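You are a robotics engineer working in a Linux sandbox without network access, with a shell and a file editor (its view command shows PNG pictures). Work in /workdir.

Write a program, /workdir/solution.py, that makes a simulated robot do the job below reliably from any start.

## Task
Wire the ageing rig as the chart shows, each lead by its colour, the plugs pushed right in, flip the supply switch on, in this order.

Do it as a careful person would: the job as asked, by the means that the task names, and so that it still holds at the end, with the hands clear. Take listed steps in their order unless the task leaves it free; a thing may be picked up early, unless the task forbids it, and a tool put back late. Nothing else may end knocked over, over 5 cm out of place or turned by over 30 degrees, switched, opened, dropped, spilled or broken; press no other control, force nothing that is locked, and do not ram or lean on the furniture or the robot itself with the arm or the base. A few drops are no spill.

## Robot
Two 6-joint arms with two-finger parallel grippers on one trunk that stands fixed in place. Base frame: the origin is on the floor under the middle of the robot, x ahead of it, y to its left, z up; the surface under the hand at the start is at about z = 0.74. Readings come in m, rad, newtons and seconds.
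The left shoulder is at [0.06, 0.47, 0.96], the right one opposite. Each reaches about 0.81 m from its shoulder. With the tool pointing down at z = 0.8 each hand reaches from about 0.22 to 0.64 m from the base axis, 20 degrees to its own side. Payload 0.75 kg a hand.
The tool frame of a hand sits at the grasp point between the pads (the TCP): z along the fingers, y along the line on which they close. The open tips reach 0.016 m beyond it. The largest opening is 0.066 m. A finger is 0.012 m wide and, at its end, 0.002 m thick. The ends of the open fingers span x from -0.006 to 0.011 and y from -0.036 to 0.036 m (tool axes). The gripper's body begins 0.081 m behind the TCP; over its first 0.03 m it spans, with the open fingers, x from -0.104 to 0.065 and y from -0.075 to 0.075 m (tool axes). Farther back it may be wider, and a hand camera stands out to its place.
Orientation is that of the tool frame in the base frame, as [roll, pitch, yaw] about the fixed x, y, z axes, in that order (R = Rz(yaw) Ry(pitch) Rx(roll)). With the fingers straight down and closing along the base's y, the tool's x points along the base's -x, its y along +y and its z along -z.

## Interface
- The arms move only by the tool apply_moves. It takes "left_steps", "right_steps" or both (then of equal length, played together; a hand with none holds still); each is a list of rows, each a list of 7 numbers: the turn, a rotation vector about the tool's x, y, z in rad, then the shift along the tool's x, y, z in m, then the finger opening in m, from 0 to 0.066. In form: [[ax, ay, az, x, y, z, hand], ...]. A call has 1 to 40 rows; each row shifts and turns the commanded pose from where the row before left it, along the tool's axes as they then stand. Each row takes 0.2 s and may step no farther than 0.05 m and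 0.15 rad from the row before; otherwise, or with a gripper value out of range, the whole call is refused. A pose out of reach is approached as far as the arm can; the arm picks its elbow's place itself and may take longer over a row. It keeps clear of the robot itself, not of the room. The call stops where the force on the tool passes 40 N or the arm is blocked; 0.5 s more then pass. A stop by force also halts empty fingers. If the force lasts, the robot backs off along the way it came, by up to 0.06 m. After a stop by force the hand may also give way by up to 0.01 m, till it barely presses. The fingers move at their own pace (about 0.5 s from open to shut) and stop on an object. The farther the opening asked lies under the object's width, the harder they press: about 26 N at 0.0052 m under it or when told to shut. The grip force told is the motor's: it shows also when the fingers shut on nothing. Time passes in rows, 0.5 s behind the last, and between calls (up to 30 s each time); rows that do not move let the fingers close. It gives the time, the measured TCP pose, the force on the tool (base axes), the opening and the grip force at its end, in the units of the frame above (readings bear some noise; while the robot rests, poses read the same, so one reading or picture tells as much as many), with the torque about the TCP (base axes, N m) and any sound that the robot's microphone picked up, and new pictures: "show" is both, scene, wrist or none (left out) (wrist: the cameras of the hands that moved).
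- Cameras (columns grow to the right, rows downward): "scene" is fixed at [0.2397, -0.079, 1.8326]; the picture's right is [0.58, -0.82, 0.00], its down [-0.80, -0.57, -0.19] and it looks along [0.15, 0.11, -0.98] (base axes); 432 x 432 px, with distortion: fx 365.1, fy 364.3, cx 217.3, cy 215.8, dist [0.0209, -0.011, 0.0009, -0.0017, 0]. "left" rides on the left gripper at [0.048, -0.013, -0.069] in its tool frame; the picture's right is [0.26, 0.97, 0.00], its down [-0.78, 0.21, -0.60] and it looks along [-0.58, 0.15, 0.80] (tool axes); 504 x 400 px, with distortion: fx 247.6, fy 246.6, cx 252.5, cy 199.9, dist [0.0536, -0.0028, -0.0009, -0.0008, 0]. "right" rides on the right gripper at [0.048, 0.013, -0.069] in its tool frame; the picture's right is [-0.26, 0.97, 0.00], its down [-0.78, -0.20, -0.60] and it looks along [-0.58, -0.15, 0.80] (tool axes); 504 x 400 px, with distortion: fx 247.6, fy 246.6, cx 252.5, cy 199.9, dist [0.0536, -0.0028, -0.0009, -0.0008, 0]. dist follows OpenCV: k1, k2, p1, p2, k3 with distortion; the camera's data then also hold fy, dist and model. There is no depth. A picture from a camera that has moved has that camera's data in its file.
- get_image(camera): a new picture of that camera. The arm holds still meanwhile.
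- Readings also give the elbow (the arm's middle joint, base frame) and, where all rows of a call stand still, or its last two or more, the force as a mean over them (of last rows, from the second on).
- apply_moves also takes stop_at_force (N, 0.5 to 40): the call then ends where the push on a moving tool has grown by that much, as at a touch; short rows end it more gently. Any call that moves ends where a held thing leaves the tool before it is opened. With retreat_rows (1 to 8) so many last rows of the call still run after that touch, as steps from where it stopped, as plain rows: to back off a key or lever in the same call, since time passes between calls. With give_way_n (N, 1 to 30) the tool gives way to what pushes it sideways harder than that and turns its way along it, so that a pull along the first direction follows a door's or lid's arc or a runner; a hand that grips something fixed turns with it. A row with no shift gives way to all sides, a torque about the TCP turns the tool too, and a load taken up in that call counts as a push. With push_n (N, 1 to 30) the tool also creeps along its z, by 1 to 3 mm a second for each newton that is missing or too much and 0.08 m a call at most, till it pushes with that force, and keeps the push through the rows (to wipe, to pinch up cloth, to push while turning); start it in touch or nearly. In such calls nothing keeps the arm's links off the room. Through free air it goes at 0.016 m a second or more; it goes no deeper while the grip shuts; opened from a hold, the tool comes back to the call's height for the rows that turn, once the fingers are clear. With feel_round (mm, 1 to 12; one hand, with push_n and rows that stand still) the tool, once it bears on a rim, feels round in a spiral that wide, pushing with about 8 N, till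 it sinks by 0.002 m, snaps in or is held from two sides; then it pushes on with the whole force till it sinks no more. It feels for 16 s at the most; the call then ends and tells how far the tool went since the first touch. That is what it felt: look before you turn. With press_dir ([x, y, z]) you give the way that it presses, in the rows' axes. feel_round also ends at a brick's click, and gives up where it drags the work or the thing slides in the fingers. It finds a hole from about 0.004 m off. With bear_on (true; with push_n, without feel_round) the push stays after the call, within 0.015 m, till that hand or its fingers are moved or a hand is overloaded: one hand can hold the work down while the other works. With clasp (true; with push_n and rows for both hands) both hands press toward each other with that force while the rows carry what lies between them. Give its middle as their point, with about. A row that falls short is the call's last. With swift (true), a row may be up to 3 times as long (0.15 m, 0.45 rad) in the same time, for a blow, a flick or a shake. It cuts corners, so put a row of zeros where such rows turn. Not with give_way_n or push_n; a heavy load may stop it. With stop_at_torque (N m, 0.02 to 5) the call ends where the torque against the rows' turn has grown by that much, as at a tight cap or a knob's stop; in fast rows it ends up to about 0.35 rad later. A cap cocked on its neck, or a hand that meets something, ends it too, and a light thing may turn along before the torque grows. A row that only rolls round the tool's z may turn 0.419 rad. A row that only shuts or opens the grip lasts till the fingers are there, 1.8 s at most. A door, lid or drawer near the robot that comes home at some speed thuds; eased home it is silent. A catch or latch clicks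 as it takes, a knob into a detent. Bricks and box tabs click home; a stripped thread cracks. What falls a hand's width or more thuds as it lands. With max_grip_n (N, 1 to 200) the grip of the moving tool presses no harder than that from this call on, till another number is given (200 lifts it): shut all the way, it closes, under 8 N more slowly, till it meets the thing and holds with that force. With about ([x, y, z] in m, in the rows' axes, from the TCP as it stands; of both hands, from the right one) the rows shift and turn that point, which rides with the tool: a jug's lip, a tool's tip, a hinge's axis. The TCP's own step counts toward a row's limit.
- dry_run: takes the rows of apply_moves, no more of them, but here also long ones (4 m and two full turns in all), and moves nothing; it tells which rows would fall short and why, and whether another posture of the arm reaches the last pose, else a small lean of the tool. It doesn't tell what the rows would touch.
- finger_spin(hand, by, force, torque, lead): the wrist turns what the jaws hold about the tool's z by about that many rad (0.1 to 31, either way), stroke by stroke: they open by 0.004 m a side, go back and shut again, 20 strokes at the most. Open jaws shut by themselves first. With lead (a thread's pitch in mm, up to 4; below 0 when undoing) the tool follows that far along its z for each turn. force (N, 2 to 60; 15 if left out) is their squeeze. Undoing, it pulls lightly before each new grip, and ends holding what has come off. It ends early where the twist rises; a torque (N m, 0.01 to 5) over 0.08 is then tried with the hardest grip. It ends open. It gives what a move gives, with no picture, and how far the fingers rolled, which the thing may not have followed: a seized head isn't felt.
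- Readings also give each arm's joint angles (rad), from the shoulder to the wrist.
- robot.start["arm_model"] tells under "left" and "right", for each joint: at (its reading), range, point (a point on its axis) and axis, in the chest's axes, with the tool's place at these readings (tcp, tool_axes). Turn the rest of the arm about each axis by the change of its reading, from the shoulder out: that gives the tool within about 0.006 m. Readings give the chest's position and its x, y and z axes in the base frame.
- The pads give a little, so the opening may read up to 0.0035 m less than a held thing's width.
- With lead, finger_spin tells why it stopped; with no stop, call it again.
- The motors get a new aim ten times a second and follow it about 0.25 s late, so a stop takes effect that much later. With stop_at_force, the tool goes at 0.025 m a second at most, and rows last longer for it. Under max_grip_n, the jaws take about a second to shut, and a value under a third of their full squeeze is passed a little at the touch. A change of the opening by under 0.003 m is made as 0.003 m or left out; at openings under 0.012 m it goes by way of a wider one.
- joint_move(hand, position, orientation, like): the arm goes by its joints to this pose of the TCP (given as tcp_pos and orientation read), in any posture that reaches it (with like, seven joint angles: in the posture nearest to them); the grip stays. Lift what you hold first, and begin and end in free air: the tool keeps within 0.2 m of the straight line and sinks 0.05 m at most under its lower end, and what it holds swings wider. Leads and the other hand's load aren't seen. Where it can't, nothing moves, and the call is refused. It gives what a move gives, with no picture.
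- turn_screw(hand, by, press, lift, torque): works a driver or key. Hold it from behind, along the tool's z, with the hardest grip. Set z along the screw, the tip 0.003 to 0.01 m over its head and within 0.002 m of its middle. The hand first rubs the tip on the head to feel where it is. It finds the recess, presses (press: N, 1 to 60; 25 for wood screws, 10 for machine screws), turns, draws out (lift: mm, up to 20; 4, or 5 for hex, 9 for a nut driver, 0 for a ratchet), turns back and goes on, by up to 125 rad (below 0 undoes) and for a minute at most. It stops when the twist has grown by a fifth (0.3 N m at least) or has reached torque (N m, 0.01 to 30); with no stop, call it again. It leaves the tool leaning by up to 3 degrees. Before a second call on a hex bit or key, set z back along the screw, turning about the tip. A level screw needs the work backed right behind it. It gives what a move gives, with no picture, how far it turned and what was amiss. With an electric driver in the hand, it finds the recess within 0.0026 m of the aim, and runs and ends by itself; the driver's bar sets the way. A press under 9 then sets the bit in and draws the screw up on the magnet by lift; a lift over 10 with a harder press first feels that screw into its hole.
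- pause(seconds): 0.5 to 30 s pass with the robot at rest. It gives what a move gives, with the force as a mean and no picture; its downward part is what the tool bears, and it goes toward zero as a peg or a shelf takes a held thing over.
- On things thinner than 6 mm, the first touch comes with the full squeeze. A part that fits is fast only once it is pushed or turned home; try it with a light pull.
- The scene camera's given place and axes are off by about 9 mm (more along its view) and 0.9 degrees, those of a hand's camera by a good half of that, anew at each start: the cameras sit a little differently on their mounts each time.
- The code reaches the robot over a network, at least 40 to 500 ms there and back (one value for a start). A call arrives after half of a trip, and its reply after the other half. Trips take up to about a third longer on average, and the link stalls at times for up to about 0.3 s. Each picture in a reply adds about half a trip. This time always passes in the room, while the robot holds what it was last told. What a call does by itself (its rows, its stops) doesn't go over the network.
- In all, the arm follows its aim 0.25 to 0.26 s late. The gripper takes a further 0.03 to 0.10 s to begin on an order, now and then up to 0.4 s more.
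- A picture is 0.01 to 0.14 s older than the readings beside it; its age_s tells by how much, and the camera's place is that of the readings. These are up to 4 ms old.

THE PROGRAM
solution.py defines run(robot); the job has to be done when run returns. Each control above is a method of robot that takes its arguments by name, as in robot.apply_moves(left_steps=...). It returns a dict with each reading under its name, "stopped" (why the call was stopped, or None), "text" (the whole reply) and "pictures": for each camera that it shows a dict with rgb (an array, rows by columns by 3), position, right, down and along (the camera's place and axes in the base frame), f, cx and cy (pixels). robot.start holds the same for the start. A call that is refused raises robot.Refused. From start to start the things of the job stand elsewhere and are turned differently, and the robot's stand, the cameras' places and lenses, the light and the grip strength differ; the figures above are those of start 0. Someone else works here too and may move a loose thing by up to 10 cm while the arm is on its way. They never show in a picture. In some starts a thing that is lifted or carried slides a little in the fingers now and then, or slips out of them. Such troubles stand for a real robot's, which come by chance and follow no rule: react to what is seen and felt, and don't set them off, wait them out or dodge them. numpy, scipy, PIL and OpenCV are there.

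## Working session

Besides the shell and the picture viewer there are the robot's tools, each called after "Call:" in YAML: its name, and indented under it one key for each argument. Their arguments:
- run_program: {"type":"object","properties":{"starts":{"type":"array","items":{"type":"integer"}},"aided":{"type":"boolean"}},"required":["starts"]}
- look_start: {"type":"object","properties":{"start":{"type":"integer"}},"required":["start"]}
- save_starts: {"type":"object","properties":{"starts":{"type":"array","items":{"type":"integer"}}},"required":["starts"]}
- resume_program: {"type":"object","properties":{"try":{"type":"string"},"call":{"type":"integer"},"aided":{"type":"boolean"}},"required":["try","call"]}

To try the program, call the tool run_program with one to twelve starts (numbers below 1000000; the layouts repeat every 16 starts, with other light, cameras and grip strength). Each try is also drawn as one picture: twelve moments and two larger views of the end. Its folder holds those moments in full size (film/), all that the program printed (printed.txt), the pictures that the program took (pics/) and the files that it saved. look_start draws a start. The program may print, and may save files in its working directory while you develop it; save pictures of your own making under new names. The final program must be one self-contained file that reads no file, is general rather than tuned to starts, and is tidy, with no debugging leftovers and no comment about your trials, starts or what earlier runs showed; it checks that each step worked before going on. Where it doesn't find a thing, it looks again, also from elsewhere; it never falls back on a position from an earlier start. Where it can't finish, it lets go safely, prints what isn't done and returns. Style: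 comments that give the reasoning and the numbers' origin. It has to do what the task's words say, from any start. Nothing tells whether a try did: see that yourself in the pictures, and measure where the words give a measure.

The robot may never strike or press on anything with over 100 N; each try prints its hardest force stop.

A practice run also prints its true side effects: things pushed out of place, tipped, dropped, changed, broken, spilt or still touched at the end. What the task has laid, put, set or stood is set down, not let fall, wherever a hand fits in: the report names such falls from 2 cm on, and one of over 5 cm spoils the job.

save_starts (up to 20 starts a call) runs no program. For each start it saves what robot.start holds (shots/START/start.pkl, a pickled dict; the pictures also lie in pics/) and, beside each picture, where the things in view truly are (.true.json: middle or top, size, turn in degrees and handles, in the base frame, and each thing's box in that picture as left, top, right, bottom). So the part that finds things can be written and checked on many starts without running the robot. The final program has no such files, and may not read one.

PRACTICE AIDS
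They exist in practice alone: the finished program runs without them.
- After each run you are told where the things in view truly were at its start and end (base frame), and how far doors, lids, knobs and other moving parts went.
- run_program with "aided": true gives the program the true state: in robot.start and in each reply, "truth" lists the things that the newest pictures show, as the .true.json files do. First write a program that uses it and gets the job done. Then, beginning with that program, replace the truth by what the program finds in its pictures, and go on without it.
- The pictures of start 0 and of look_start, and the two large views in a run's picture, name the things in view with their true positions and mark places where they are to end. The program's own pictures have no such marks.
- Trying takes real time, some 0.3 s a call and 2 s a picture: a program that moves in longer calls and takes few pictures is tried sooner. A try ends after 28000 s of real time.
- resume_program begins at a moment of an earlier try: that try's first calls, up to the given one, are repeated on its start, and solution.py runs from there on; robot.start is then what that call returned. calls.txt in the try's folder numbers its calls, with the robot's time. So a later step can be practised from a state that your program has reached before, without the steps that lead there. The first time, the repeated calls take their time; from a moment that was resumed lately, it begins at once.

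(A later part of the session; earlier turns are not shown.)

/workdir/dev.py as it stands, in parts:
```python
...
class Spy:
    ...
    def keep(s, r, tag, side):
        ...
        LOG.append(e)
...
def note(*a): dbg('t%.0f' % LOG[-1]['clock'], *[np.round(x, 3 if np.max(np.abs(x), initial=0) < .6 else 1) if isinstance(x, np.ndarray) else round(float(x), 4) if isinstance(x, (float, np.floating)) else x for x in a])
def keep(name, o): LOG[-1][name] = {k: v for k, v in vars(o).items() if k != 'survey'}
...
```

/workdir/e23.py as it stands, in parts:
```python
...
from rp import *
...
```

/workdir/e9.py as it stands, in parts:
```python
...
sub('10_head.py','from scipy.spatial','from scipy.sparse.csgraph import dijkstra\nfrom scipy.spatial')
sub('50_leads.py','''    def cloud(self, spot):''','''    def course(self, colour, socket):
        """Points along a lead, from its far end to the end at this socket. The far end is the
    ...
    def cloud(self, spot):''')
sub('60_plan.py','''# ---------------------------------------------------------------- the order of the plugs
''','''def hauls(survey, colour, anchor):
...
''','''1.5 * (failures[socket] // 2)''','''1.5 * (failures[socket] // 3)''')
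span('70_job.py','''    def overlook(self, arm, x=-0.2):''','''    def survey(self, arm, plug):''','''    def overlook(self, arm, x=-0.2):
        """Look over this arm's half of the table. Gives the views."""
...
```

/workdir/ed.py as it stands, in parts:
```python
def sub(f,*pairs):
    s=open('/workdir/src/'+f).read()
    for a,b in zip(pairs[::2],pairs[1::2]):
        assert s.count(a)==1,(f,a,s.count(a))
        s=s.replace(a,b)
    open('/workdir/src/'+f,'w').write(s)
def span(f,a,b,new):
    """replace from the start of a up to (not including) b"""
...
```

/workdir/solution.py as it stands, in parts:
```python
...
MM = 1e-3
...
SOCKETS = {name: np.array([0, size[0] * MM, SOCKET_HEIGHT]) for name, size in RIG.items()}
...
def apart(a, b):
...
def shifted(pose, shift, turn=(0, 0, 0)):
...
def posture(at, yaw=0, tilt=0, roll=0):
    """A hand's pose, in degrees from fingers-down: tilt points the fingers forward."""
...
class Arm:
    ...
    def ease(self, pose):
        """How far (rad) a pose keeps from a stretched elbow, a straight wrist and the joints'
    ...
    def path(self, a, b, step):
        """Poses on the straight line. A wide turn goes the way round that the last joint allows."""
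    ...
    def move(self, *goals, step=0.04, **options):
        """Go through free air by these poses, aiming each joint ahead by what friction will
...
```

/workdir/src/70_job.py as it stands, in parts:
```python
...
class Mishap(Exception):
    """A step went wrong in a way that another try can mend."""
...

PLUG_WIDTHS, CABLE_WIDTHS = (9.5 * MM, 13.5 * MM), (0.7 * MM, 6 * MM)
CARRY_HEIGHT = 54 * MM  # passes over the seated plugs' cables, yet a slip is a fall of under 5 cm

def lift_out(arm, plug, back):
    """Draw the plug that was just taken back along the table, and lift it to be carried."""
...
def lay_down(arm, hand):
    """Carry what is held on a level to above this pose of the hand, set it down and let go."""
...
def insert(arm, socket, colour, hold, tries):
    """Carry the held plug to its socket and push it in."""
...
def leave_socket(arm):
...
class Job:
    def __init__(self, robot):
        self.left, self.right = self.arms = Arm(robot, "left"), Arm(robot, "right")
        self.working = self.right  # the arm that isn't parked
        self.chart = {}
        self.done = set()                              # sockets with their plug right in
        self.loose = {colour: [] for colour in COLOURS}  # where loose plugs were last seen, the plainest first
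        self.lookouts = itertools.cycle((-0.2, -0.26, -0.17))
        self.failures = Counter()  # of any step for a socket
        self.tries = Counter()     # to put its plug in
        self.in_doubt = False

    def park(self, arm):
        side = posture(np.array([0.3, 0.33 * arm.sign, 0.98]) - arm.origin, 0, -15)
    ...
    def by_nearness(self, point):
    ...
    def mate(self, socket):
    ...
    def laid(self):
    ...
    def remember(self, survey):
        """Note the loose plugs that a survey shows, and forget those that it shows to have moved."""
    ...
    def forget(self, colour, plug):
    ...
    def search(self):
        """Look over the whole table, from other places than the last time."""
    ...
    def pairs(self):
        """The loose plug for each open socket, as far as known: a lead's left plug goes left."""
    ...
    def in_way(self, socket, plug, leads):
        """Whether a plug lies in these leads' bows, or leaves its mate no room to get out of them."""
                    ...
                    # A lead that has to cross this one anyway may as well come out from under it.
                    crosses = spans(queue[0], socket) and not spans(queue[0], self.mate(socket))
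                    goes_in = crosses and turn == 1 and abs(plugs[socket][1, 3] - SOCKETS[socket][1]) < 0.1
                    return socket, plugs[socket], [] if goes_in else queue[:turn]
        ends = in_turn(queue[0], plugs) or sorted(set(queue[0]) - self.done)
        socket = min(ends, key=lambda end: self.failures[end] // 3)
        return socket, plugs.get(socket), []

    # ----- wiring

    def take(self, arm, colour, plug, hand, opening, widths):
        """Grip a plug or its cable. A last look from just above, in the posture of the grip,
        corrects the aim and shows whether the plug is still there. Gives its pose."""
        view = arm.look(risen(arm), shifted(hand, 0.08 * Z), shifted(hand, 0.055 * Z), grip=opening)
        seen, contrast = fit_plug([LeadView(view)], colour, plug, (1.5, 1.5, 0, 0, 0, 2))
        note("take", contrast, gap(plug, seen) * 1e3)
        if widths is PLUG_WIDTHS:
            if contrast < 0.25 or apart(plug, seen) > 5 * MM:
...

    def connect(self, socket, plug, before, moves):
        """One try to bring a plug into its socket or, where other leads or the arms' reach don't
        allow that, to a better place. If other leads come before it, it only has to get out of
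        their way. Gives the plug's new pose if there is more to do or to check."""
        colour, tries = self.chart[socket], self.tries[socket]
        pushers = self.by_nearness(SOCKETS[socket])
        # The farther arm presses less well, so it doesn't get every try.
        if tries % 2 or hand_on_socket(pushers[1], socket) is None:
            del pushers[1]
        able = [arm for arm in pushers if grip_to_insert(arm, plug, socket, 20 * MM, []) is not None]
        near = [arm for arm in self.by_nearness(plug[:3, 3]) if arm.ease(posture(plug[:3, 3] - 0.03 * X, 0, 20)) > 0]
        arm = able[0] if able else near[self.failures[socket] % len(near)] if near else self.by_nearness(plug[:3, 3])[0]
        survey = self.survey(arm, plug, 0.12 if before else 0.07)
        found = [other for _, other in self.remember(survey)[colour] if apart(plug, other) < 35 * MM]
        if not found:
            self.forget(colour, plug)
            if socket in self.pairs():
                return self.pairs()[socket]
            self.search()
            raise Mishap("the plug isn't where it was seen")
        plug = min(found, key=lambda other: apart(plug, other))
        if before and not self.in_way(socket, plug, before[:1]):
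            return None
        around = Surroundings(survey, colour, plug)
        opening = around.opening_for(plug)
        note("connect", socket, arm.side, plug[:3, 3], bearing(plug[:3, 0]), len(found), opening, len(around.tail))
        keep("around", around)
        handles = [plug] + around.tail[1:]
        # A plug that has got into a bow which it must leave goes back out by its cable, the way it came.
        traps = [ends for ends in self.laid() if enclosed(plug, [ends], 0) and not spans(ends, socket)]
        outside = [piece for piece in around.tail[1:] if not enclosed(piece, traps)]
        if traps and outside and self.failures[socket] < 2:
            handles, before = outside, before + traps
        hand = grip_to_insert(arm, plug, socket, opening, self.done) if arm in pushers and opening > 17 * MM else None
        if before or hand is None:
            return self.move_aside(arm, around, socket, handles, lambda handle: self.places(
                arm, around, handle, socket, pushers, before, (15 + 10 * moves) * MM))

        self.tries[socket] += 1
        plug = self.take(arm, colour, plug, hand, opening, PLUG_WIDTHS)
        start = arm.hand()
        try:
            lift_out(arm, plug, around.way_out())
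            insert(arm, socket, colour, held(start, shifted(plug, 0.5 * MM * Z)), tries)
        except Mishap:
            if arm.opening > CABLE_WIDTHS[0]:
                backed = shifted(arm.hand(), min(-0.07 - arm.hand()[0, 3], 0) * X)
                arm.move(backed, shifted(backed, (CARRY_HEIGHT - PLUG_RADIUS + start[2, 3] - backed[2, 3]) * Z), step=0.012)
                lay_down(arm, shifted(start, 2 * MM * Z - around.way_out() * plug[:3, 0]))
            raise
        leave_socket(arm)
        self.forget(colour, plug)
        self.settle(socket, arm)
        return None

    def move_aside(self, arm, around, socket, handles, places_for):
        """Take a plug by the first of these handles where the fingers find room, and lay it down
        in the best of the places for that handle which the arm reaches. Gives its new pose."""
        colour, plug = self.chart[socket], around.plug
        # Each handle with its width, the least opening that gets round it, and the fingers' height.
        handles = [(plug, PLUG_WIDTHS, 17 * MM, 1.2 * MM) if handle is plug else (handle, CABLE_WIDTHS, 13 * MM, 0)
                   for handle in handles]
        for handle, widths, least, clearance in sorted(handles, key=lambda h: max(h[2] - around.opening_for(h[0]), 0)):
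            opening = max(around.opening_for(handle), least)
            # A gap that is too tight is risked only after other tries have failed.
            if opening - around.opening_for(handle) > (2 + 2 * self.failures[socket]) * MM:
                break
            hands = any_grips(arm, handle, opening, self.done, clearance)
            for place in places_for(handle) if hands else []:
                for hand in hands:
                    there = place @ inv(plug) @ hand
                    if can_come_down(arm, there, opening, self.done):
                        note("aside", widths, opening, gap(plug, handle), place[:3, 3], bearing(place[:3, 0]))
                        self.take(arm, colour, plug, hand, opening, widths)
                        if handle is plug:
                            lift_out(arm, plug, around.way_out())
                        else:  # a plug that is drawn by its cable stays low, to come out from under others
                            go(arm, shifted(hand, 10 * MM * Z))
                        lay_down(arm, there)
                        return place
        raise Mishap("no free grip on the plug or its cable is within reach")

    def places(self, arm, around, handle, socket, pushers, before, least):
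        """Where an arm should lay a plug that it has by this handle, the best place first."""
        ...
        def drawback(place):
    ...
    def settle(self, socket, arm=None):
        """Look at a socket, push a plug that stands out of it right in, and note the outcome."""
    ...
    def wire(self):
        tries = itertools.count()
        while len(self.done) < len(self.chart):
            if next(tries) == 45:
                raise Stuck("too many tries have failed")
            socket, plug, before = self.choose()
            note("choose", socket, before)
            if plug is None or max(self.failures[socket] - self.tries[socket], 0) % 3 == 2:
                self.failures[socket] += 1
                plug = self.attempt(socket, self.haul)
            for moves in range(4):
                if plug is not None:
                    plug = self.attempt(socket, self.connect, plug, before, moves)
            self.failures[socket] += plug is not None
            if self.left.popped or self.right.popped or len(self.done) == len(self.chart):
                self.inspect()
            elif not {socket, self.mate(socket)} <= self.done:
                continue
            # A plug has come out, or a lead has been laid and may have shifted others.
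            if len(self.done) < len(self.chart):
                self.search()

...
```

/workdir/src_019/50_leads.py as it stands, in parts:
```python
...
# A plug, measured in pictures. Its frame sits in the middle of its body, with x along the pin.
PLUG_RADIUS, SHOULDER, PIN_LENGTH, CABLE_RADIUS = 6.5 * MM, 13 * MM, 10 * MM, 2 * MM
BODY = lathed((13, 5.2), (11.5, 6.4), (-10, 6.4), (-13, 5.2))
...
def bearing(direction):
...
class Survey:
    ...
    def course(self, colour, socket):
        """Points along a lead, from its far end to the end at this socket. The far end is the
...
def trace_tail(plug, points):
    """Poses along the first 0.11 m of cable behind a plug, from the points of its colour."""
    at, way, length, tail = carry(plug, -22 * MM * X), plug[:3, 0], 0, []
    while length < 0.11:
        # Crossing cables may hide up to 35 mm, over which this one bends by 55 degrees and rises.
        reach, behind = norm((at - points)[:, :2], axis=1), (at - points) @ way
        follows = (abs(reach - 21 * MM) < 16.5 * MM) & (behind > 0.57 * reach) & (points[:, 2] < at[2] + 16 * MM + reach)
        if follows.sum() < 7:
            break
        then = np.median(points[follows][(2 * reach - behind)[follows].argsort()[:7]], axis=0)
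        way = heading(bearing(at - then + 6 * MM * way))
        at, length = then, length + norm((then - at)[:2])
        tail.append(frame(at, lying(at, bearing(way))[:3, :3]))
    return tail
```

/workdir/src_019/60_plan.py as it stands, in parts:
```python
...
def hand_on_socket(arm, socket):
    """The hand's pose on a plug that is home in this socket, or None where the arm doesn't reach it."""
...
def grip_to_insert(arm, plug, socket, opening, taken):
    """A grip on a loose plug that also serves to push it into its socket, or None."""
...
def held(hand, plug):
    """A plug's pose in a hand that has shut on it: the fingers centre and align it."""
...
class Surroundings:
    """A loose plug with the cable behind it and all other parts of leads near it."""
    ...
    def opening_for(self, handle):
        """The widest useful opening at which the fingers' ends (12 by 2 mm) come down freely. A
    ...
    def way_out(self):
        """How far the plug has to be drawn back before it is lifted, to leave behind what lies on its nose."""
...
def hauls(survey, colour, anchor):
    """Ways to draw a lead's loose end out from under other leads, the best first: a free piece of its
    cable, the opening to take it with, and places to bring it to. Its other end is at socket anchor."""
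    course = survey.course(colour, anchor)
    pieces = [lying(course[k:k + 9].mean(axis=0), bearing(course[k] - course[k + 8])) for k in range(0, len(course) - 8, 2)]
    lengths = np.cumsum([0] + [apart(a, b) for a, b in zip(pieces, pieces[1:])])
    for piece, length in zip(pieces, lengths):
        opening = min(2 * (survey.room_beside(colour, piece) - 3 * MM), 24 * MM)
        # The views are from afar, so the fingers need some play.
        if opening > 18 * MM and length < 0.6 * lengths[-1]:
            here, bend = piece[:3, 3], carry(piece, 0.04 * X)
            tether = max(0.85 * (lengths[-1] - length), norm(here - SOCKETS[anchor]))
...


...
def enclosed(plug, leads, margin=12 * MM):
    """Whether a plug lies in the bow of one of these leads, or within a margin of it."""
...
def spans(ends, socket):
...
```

```bash
cd /workdir && cat > /tmp/p.py <<'E'
import sys;sys.path.insert(0,'/workdir')
from ed import *
sub('50_leads.py','PLUG_RADIUS, SHOULDER, PIN_LENGTH, CABLE_RADIUS = 6.5 * MM, 13 * MM, 10 * MM, 2 * MM','PLUG_RADIUS, SHOULDER, PIN_LENGTH = 6.5 * MM, 13 * MM, 10 * MM',
'''        follows = (abs(reach - 21 * MM) < 16.5 * MM) & (behind > 0.57 * reach) & (points[:, 2] < at[2] + 16 * MM + reach)
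''','''        follows = (abs(reach - 21 * MM) < 16.5 * MM) & (behind > 0.57 * reach)
        follows &= points[:, 2] < at[2] + 16 * MM + reach
''')
sub('60_plan.py','''bearing(course[k] - course[k + 8])) for k in range(0, len(course) - 8, 2)]''','''bearing(course[k] - course[k + 8]))
              for k in range(0, len(course) - 8, 2)]''')
span('70_job.py','    def connect(self','    def move_aside','''    def connect(self, socket, plug, before, moves):
        """One try to bring a plug into its socket or, where other leads or the arms' reach don't
        allow that, to a better place. If other leads come before it, it only has to get out of
        their way. Gives the plug's new pose if there is more to do or to check."""
        colour = self.chart[socket]
        arm, pushers = self.arms_for(socket, plug)
        survey = self.survey(arm, plug, 0.12 if before else 0.07)
        # The lead's other plug mostly lies 60 mm or more off.
        found = [other for _, other in self.remember(survey)[colour] if apart(plug, other) < 35 * MM]
        if not found:
            self.forget(colour, plug)
            if socket in self.pairs():
                return self.pairs()[socket]
            self.search()
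            raise Mishap("the plug isn't where it was seen")
        plug = min(found, key=lambda other: apart(plug, other))
        if before and not self.in_way(socket, plug, before[:1]):
            return None

        around = Surroundings(survey, colour, plug)
        opening, handles = around.opening_for(plug), [plug] + around.tail[1:]
        note("connect", socket, arm.side, plug[:3, 3], bearing(plug[:3, 0]), len(found), opening, len(around.tail))
        keep("around", around)
        # A plug that has got into a bow which it must leave goes back out by its cable, the way it came.
        traps = [ends for ends in self.laid() if enclosed(plug, [ends], 0) and not spans(ends, socket)]
        outside = [piece for piece in around.tail[1:] if not enclosed(piece, traps)]
        if traps and outside and self.failures[socket] < 2:
            handles, before = outside, before + traps
        if not before and arm in pushers and opening > PLUG_OPENING:
            hand = grip_to_insert(arm, plug, socket, opening, self.done)
            if hand is not None:
                self.plug_in(arm, around, socket, hand, opening)
                return None
        # Each move that hasn't helped makes the next one go 10 mm farther.
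        return self.move_aside(arm, around, socket, handles, lambda handle: self.places(
            arm, around, handle, socket, pushers, before, (15 + 10 * moves) * MM))

    def plug_in(self, arm, around, socket, hand, opening):
        """Take a plug, push it into its socket and check it. If it doesn't go in, it is laid back."""
        colour, tries = self.chart[socket], self.tries[socket]
        self.tries[socket] += 1
        plug = self.take(arm, colour, around.plug, hand, opening, PLUG_WIDTHS)
        taken = arm.hand()
        try:
            lift_out(arm, plug, around.way_out())
            insert(arm, socket, colour, held(taken, shifted(plug, 0.5 * MM * Z)), tries)
        except Mishap:
            if arm.opening > CABLE_WIDTHS[0]:
                backed = shifted(arm.hand(), min(-0.07 - arm.hand()[0, 3], 0) * X)
                rise = CARRY_HEIGHT - PLUG_RADIUS + (taken - backed)[2, 3]
                arm.move(backed, shifted(backed, rise * Z), step=0.012)
                lay_down(arm, shifted(taken, 2 * MM * Z - around.way_out() * plug[:3, 0]))
            raise
        leave_socket(arm)
        self.forget(colour, plug)
        self.settle(socket, arm)

''')
sub('70_job.py','''    # ----- wiring
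''','''    def arms_for(self, socket, plug):
        """The arm that should take a plug, and the arms that may push it into its socket."""
        pushers = self.by_nearness(SOCKETS[socket])
        # The farther arm presses less well, so it doesn't get every try.
        if self.tries[socket] % 2 or hand_on_socket(pushers[1], socket) is None:
            del pushers[1]
        for arm in pushers:
            if grip_to_insert(arm, plug, socket, 20 * MM, []) is not None:
                return arm, pushers
        # It has to be brought nearer first. After a failure the other arm has a go, if it gets there.
        arms = self.by_nearness(plug[:3, 3])
        near = [arm for arm in arms if arm.ease(posture(plug[:3, 3] - 0.03 * X, 0, 20)) > 0] or arms[:1]
        return near[self.failures[socket] % len(near)], pushers

    # ----- wiring
''',
'''PLUG_WIDTHS, CABLE_WIDTHS = (9.5 * MM, 13.5 * MM), (0.7 * MM, 6 * MM)
''','''# A plug is 13 mm thick and its cable 4 mm. The pads give, so shut on them the opening reads up to
# 3.5 mm less. The least openings that get round them allow for how well each is located.
PLUG_WIDTHS, CABLE_WIDTHS = (9.5 * MM, 13.5 * MM), (0.7 * MM, 6 * MM)
PLUG_OPENING, CABLE_OPENING = 17 * MM, 13 * MM
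''',
'''        handles = [(plug, PLUG_WIDTHS, 17 * MM, 1.2 * MM) if handle is plug else (handle, CABLE_WIDTHS, 13 * MM, 0)
                   for handle in handles]
''','''        handles = [(plug, PLUG_WIDTHS, PLUG_OPENING, 1.2 * MM) if handle is plug
                   else (handle, CABLE_WIDTHS, CABLE_OPENING, 0) for handle in handles]
''',
'''        tries = itertools.count()
        while len(self.done) < len(self.chart):
            if next(tries) == 45:
''','''        rounds = itertools.count()
        while len(self.done) < len(self.chart):
            if next(rounds) == 45:  # three times what ten plugs and five clearings need
''',
'''            if plug is None or max(self''','''            # A plug that doesn't show, or twice couldn't be got hold of, is drawn into the open.
            if plug is None or max(self''',
'''        self.in_doubt = False

    def park''','''        self.in_doubt = False      # whether a plug was pressed home, which may have loosened others

    def park''')
E
python /tmp/p.py && W=OUT,IN,3,D,B; python e23.py 018_start122:214:1:$W 018_start122:347:4:$W,1 018_start122:247:1:$W && ./build.sh final && awk 'length>120' solution.py; sed -n '/# ----- choosing/,/# ----- wiring/p;/def move_aside/,$p' solution.py
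```

```text
connect 1 right [-0.1166 -0.2603  0.0065] 43.34013148378309 1 0.01978014225981065 15
aside (0.0007, 0.006) 0.024 [-0.0469 -0.0445 -0.0025  0.      0.      0.0327] [-0.19   -0.275   0.0065] 59.99999999999999
take (0.0007, 0.006)
018_start122:214:1:OUT,IN,3,D,B Stop() 1.4
connect 4 right [-0.1161 -0.4322  0.0065] 7.869039871967612 1 0.024 10
take (0.0095, 0.0135)
018_start122:347:4:OUT,IN,3,D,B,1 Stop() 0.6
connect 1 right [-0.1556 -0.2031  0.0065] 75.1176966221713 1 0.024 19
take (0.0095, 0.0135)
018_start122:247:1:OUT,IN,3,D,B Stop() 0.7
1603 solution.py
    # ----- choosing

    def pairs(self):
        """The loose plug for each open socket, as far as known: a lead's left plug goes left."""
        plugs = {}
        for colour, sightings in self.loose.items():
            loose = [plug for _, plug in sightings]
            plugs.update(min((list(zip(sockets, loose)) for sockets in itertools.permutations(self.open_ends(colour))),
                             key=lambda pairs: sum((SOCKETS[socket][1] - plug[1, 3]) ** 2 for socket, plug in pairs)))
        return plugs

    def beside(self, socket, plug):
        """Where the lead's other plug lies well beside this one: any nearer, and the strands cross."""
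        return shifted(plug, 0.06 * np.sign(SOCKETS[self.mate(socket)] - SOCKETS[socket]))

    def in_way(self, socket, plug, leads):
        """Whether a plug lies in these leads' bows, or leaves its mate no room to get out of them."""
        other = self.pairs().get(self.mate(socket), plug)
        return enclosed(plug, leads) or (
            enclosed(other, leads) and enclosed(self.beside(socket, plug), leads, PLUG_RADIUS))

    def choose(self):
        """The socket to work for next, its plug (None if that is nowhere to be seen), and the
        leads that have to be laid before it goes in."""
        plugs = self.pairs()
        # A lead with a plug that doesn't show waits: laying the others may uncover that.
        queue = sorted((ends for ends in laying_order(self.chart) if not self.done.issuperset(ends)),
                       key=lambda ends: (plugs.keys().isdisjoint(ends), not self.done.union(plugs).issuperset(ends)))
        # What is cleared last lies on top, so that should be the lead that comes next.
        for turn in range(len(queue) - 1, 0, -1):
            for socket in in_turn(queue[turn], plugs):
                if self.in_way(socket, plugs[socket], queue[:1]) and self.failures[socket] < 2:
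                    # A lead that has to cross this one anyway may as well come out from under it.
                    crosses = spans(queue[0], socket) and not spans(queue[0], self.mate(socket))
                    goes_in = crosses and turn == 1 and abs(plugs[socket][1, 3] - SOCKETS[socket][1]) < 0.1
                    return socket, plugs[socket], [] if goes_in else queue[:turn]
        ends = in_turn(queue[0], plugs) or sorted(set(queue[0]) - self.done)
        socket = min(ends, key=lambda end: self.failures[end] // 3)
        return socket, plugs.get(socket), []

    def arms_for(self, socket, plug):
        """The arm that should take a plug, and the arms that may push it into its socket."""
        pushers = self.by_nearness(SOCKETS[socket])
        # The farther arm presses less well, so it doesn't get every try.
        if self.tries[socket] % 2 or hand_on_socket(pushers[1], socket) is None:
            del pushers[1]
        for arm in pushers:
            if grip_to_insert(arm, plug, socket, 20 * MM, []) is not None:
                return arm, pushers
        # It has to be brought nearer first. After a failure the other arm has a go, if it gets there.
        arms = self.by_nearness(plug[:3, 3])
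        near = [arm for arm in arms if arm.ease(posture(plug[:3, 3] - 0.03 * X, 0, 20)) > 0] or arms[:1]
        return near[self.failures[socket] % len(near)], pushers

    # ----- wiring
    def move_aside(self, arm, around, socket, handles, places_for):
        """Take a plug by the first of these handles where the fingers find room, and lay it down
        in the best of the places for that handle which the arm reaches. Gives its new pose."""
        colour, plug = self.chart[socket], around.plug
        # Each handle with its width, the least opening that gets round it, and the fingers' height.
        handles = [(plug, PLUG_WIDTHS, PLUG_OPENING, 1.2 * MM) if handle is plug
                   else (handle, CABLE_WIDTHS, CABLE_OPENING, 0) for handle in handles]
        for handle, widths, least, clearance in sorted(handles, key=lambda h: max(h[2] - around.opening_for(h[0]), 0)):
            opening = max(around.opening_for(handle), least)
            # A gap that is too tight is risked only after other tries have failed.
            if opening - around.opening_for(handle) > (2 + 2 * self.failures[socket]) * MM:
                break
            hands = any_grips(arm, handle, opening, self.done, clearance)
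            for place in places_for(handle) if hands else []:
                for hand in hands:
                    there = place @ inv(plug) @ hand
                    if can_come_down(arm, there, opening, self.done):
                        self.take(arm, colour, plug, hand, opening, widths)
                        if handle is plug:
                            lift_out(arm, plug, around.way_out())
                        else:  # a plug that is drawn by its cable stays low, to come out from under others
                            go(arm, shifted(hand, 10 * MM * Z))
                        lay_down(arm, there)
                        return place
        raise Mishap("no free grip on the plug or its cable is within reach")

    def places(self, arm, around, handle, socket, pushers, before, least):
        """Where an arm should lay a plug that it has by this handle, the best place first."""
        mate, takers = self.mate(socket), pushers if handle is around.plug else [arm]
        laid = self.laid()

        def drawback(place):
            span = norm(carry(place, -SHOULDER * X) - carry(seated(mate), -SHOULDER * X))
            if (mate in self.done and span > LEAD_SPAN or enclosed(place, before, 30 * MM)
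                    or not any(within_reach(taker, place) for taker in takers)):
                return np.inf
            return (0.2 * abs(place[1, 3] - SOCKETS[socket][1]) + 0.1 * enclosed(place, laid)
                    + 0.15 * enclosed(self.beside(socket, place), before, 25 * MM))

        def suits(place):
            """Whether a pusher reaches the plug there, even if it comes to rest 12 mm farther off."""
            return any(grip_to_insert(pusher, shifted(place, -pusher.sign * 12 * MM * Y), socket, 24 * MM, self.done)
                       is not None for pusher in pushers if within_reach(pusher, place))

        if handle is around.plug:
            return filter(suits, around.places(handle, drawback, least)[:400])
        # Fingers that draw a cable sweep through other leads, so they go only a short way. If no
        # pusher reaches the plug there, it is at least free to be carried on.
        near = around.places(handle, drawback, least, 0.12 if before else 0.075)[:60]
        return itertools.chain(filter(suits, near), near)

    def haul(self, socket):
        """Draw a plug that can't be seen or taken out into the open by its cable. Gives its pose, if it shows then."""
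        colour = self.chart[socket]
        for piece, opening, places in hauls(Survey(self.search(), self.done), colour, self.mate(socket)):
            arm = self.by_nearness(piece[:3, 3])[0]
            for place, hand in itertools.product(places, any_grips(arm, piece, opening, self.done, 0)):
                there = place @ inv(piece) @ hand
                if can_come_down(arm, there, opening, self.done):
                    go(self.use(arm), risen(arm), shifted(hand, 0.06 * Z), grip=opening)
                    lower(arm, hand)
                    shut(arm, CABLE_WIDTHS)
                    self.loose[colour] = []
                    go(arm, shifted(hand, 20 * MM * Z))
                    lay_down(arm, there)
                    self.overlook(arm, -0.23)
                    return self.pairs().get(socket)
        raise Mishap("no part of the cable lies free")

    def settle(self, socket, arm=None):
        """Look at a socket, push a plug that stands out of it right in, and note the outcome."""
        near = self.by_nearness(SOCKETS[socket])[0]
        self.done.discard(socket)
        tolerance = MM  # the catch takes about 1.5 mm before the seat
        for aside in MM * np.array([0, 12, -12, 0]):
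            out = standing_out(self.use(arm or near), socket, self.chart[socket], aside)
            if out is not None and out < tolerance:
                self.done.add(socket)
                return
            if out is not None:
                arm, tolerance, self.in_doubt = self.use(near), 1.4 * MM, True
                press_home(arm, socket, out)
        raise Mishap(f"the plug isn't in socket {socket}")

    def attempt(self, socket, step, *arguments):
        try:
            return step(socket, *arguments)
        except Mishap as mishap:
            print(f"{self.chart[socket]} lead to {socket}: {mishap}")
            self.failures[socket] += 1
            if self.working.grip == 0:
                let_go(self.working)
            return None

    def inspect(self):
        """Look at every plug that was put in: work on one lead can tug another's plug loose
        without a sound. If any had to be pressed, look again."""
        for _ in range(2):
            self.in_doubt = self.left.popped = self.right.popped = False
            for socket in sorted(self.done, key=lambda name: -self.working.sign * SOCKETS[name][1]):
                self.attempt(socket, self.settle)
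            if not self.in_doubt:
                return

    def wire(self):
        rounds = itertools.count()
        while len(self.done) < len(self.chart):
            if next(rounds) == 45:  # three times what ten plugs and five clearings need
                raise Stuck("too many tries have failed")
            socket, plug, before = self.choose()
            # A plug that doesn't show, or twice couldn't be got hold of, is drawn into the open.
            if plug is None or max(self.failures[socket] - self.tries[socket], 0) % 3 == 2:
                self.failures[socket] += 1
                plug = self.attempt(socket, self.haul)
            for moves in range(4):
                if plug is not None:
                    plug = self.attempt(socket, self.connect, plug, before, moves)
            self.failures[socket] += plug is not None
            if self.left.popped or self.right.popped or len(self.done) == len(self.chart):
                self.inspect()
            elif not {socket, self.mate(socket)} <= self.done:
                continue
            # A plug has come out, or a lead has been laid and may have shifted others.
            if len(self.done) < len(self.chart):
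                self.search()

    def run(self):
        calibrate(self.use(self.left))
        self.chart = read_chart(self.left)
        self.overlook(self.left)
        calibrate(self.use(self.right))
        self.overlook(self.right)
        self.wire()
        switch_on(self.use(self.left))


def run(robot):
    job = Job(robot)
    try:
        job.run()
        print("All five leads are in as the chart shows, and the supply is on.")
    except (Stuck, robot.Refused) as reason:
        missing = ", ".join(socket for socket in SOCKETS if socket not in job.done) or "none"
        print(f"Not finished: {reason}. Sockets not wired: {missing}. The supply is not switched on.")
    job.park(job.working)
```

```bash
cd /workdir && python - <<'E'
from ed import *
sub('70_job.py','''        def drawback(place):
''','''        def drawback(place):
            """The place has to be within the lead's and an arm's reach, and a finger's room outside the
            bows to come. It should be toward the socket, off the laid leads and leave room for the mate."""
''','''        socket = min(ends, key=lambda end: self.failures[end] // 3)
''','''        socket = min(ends, key=lambda end: self.failures[end] // 3)  # an end that keeps failing gives way
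''')
E
./build.sh final && cp solution.py final_020.py && cp -r src src_020 && python -c "import solution"
```

```text
1605 solution.py
```

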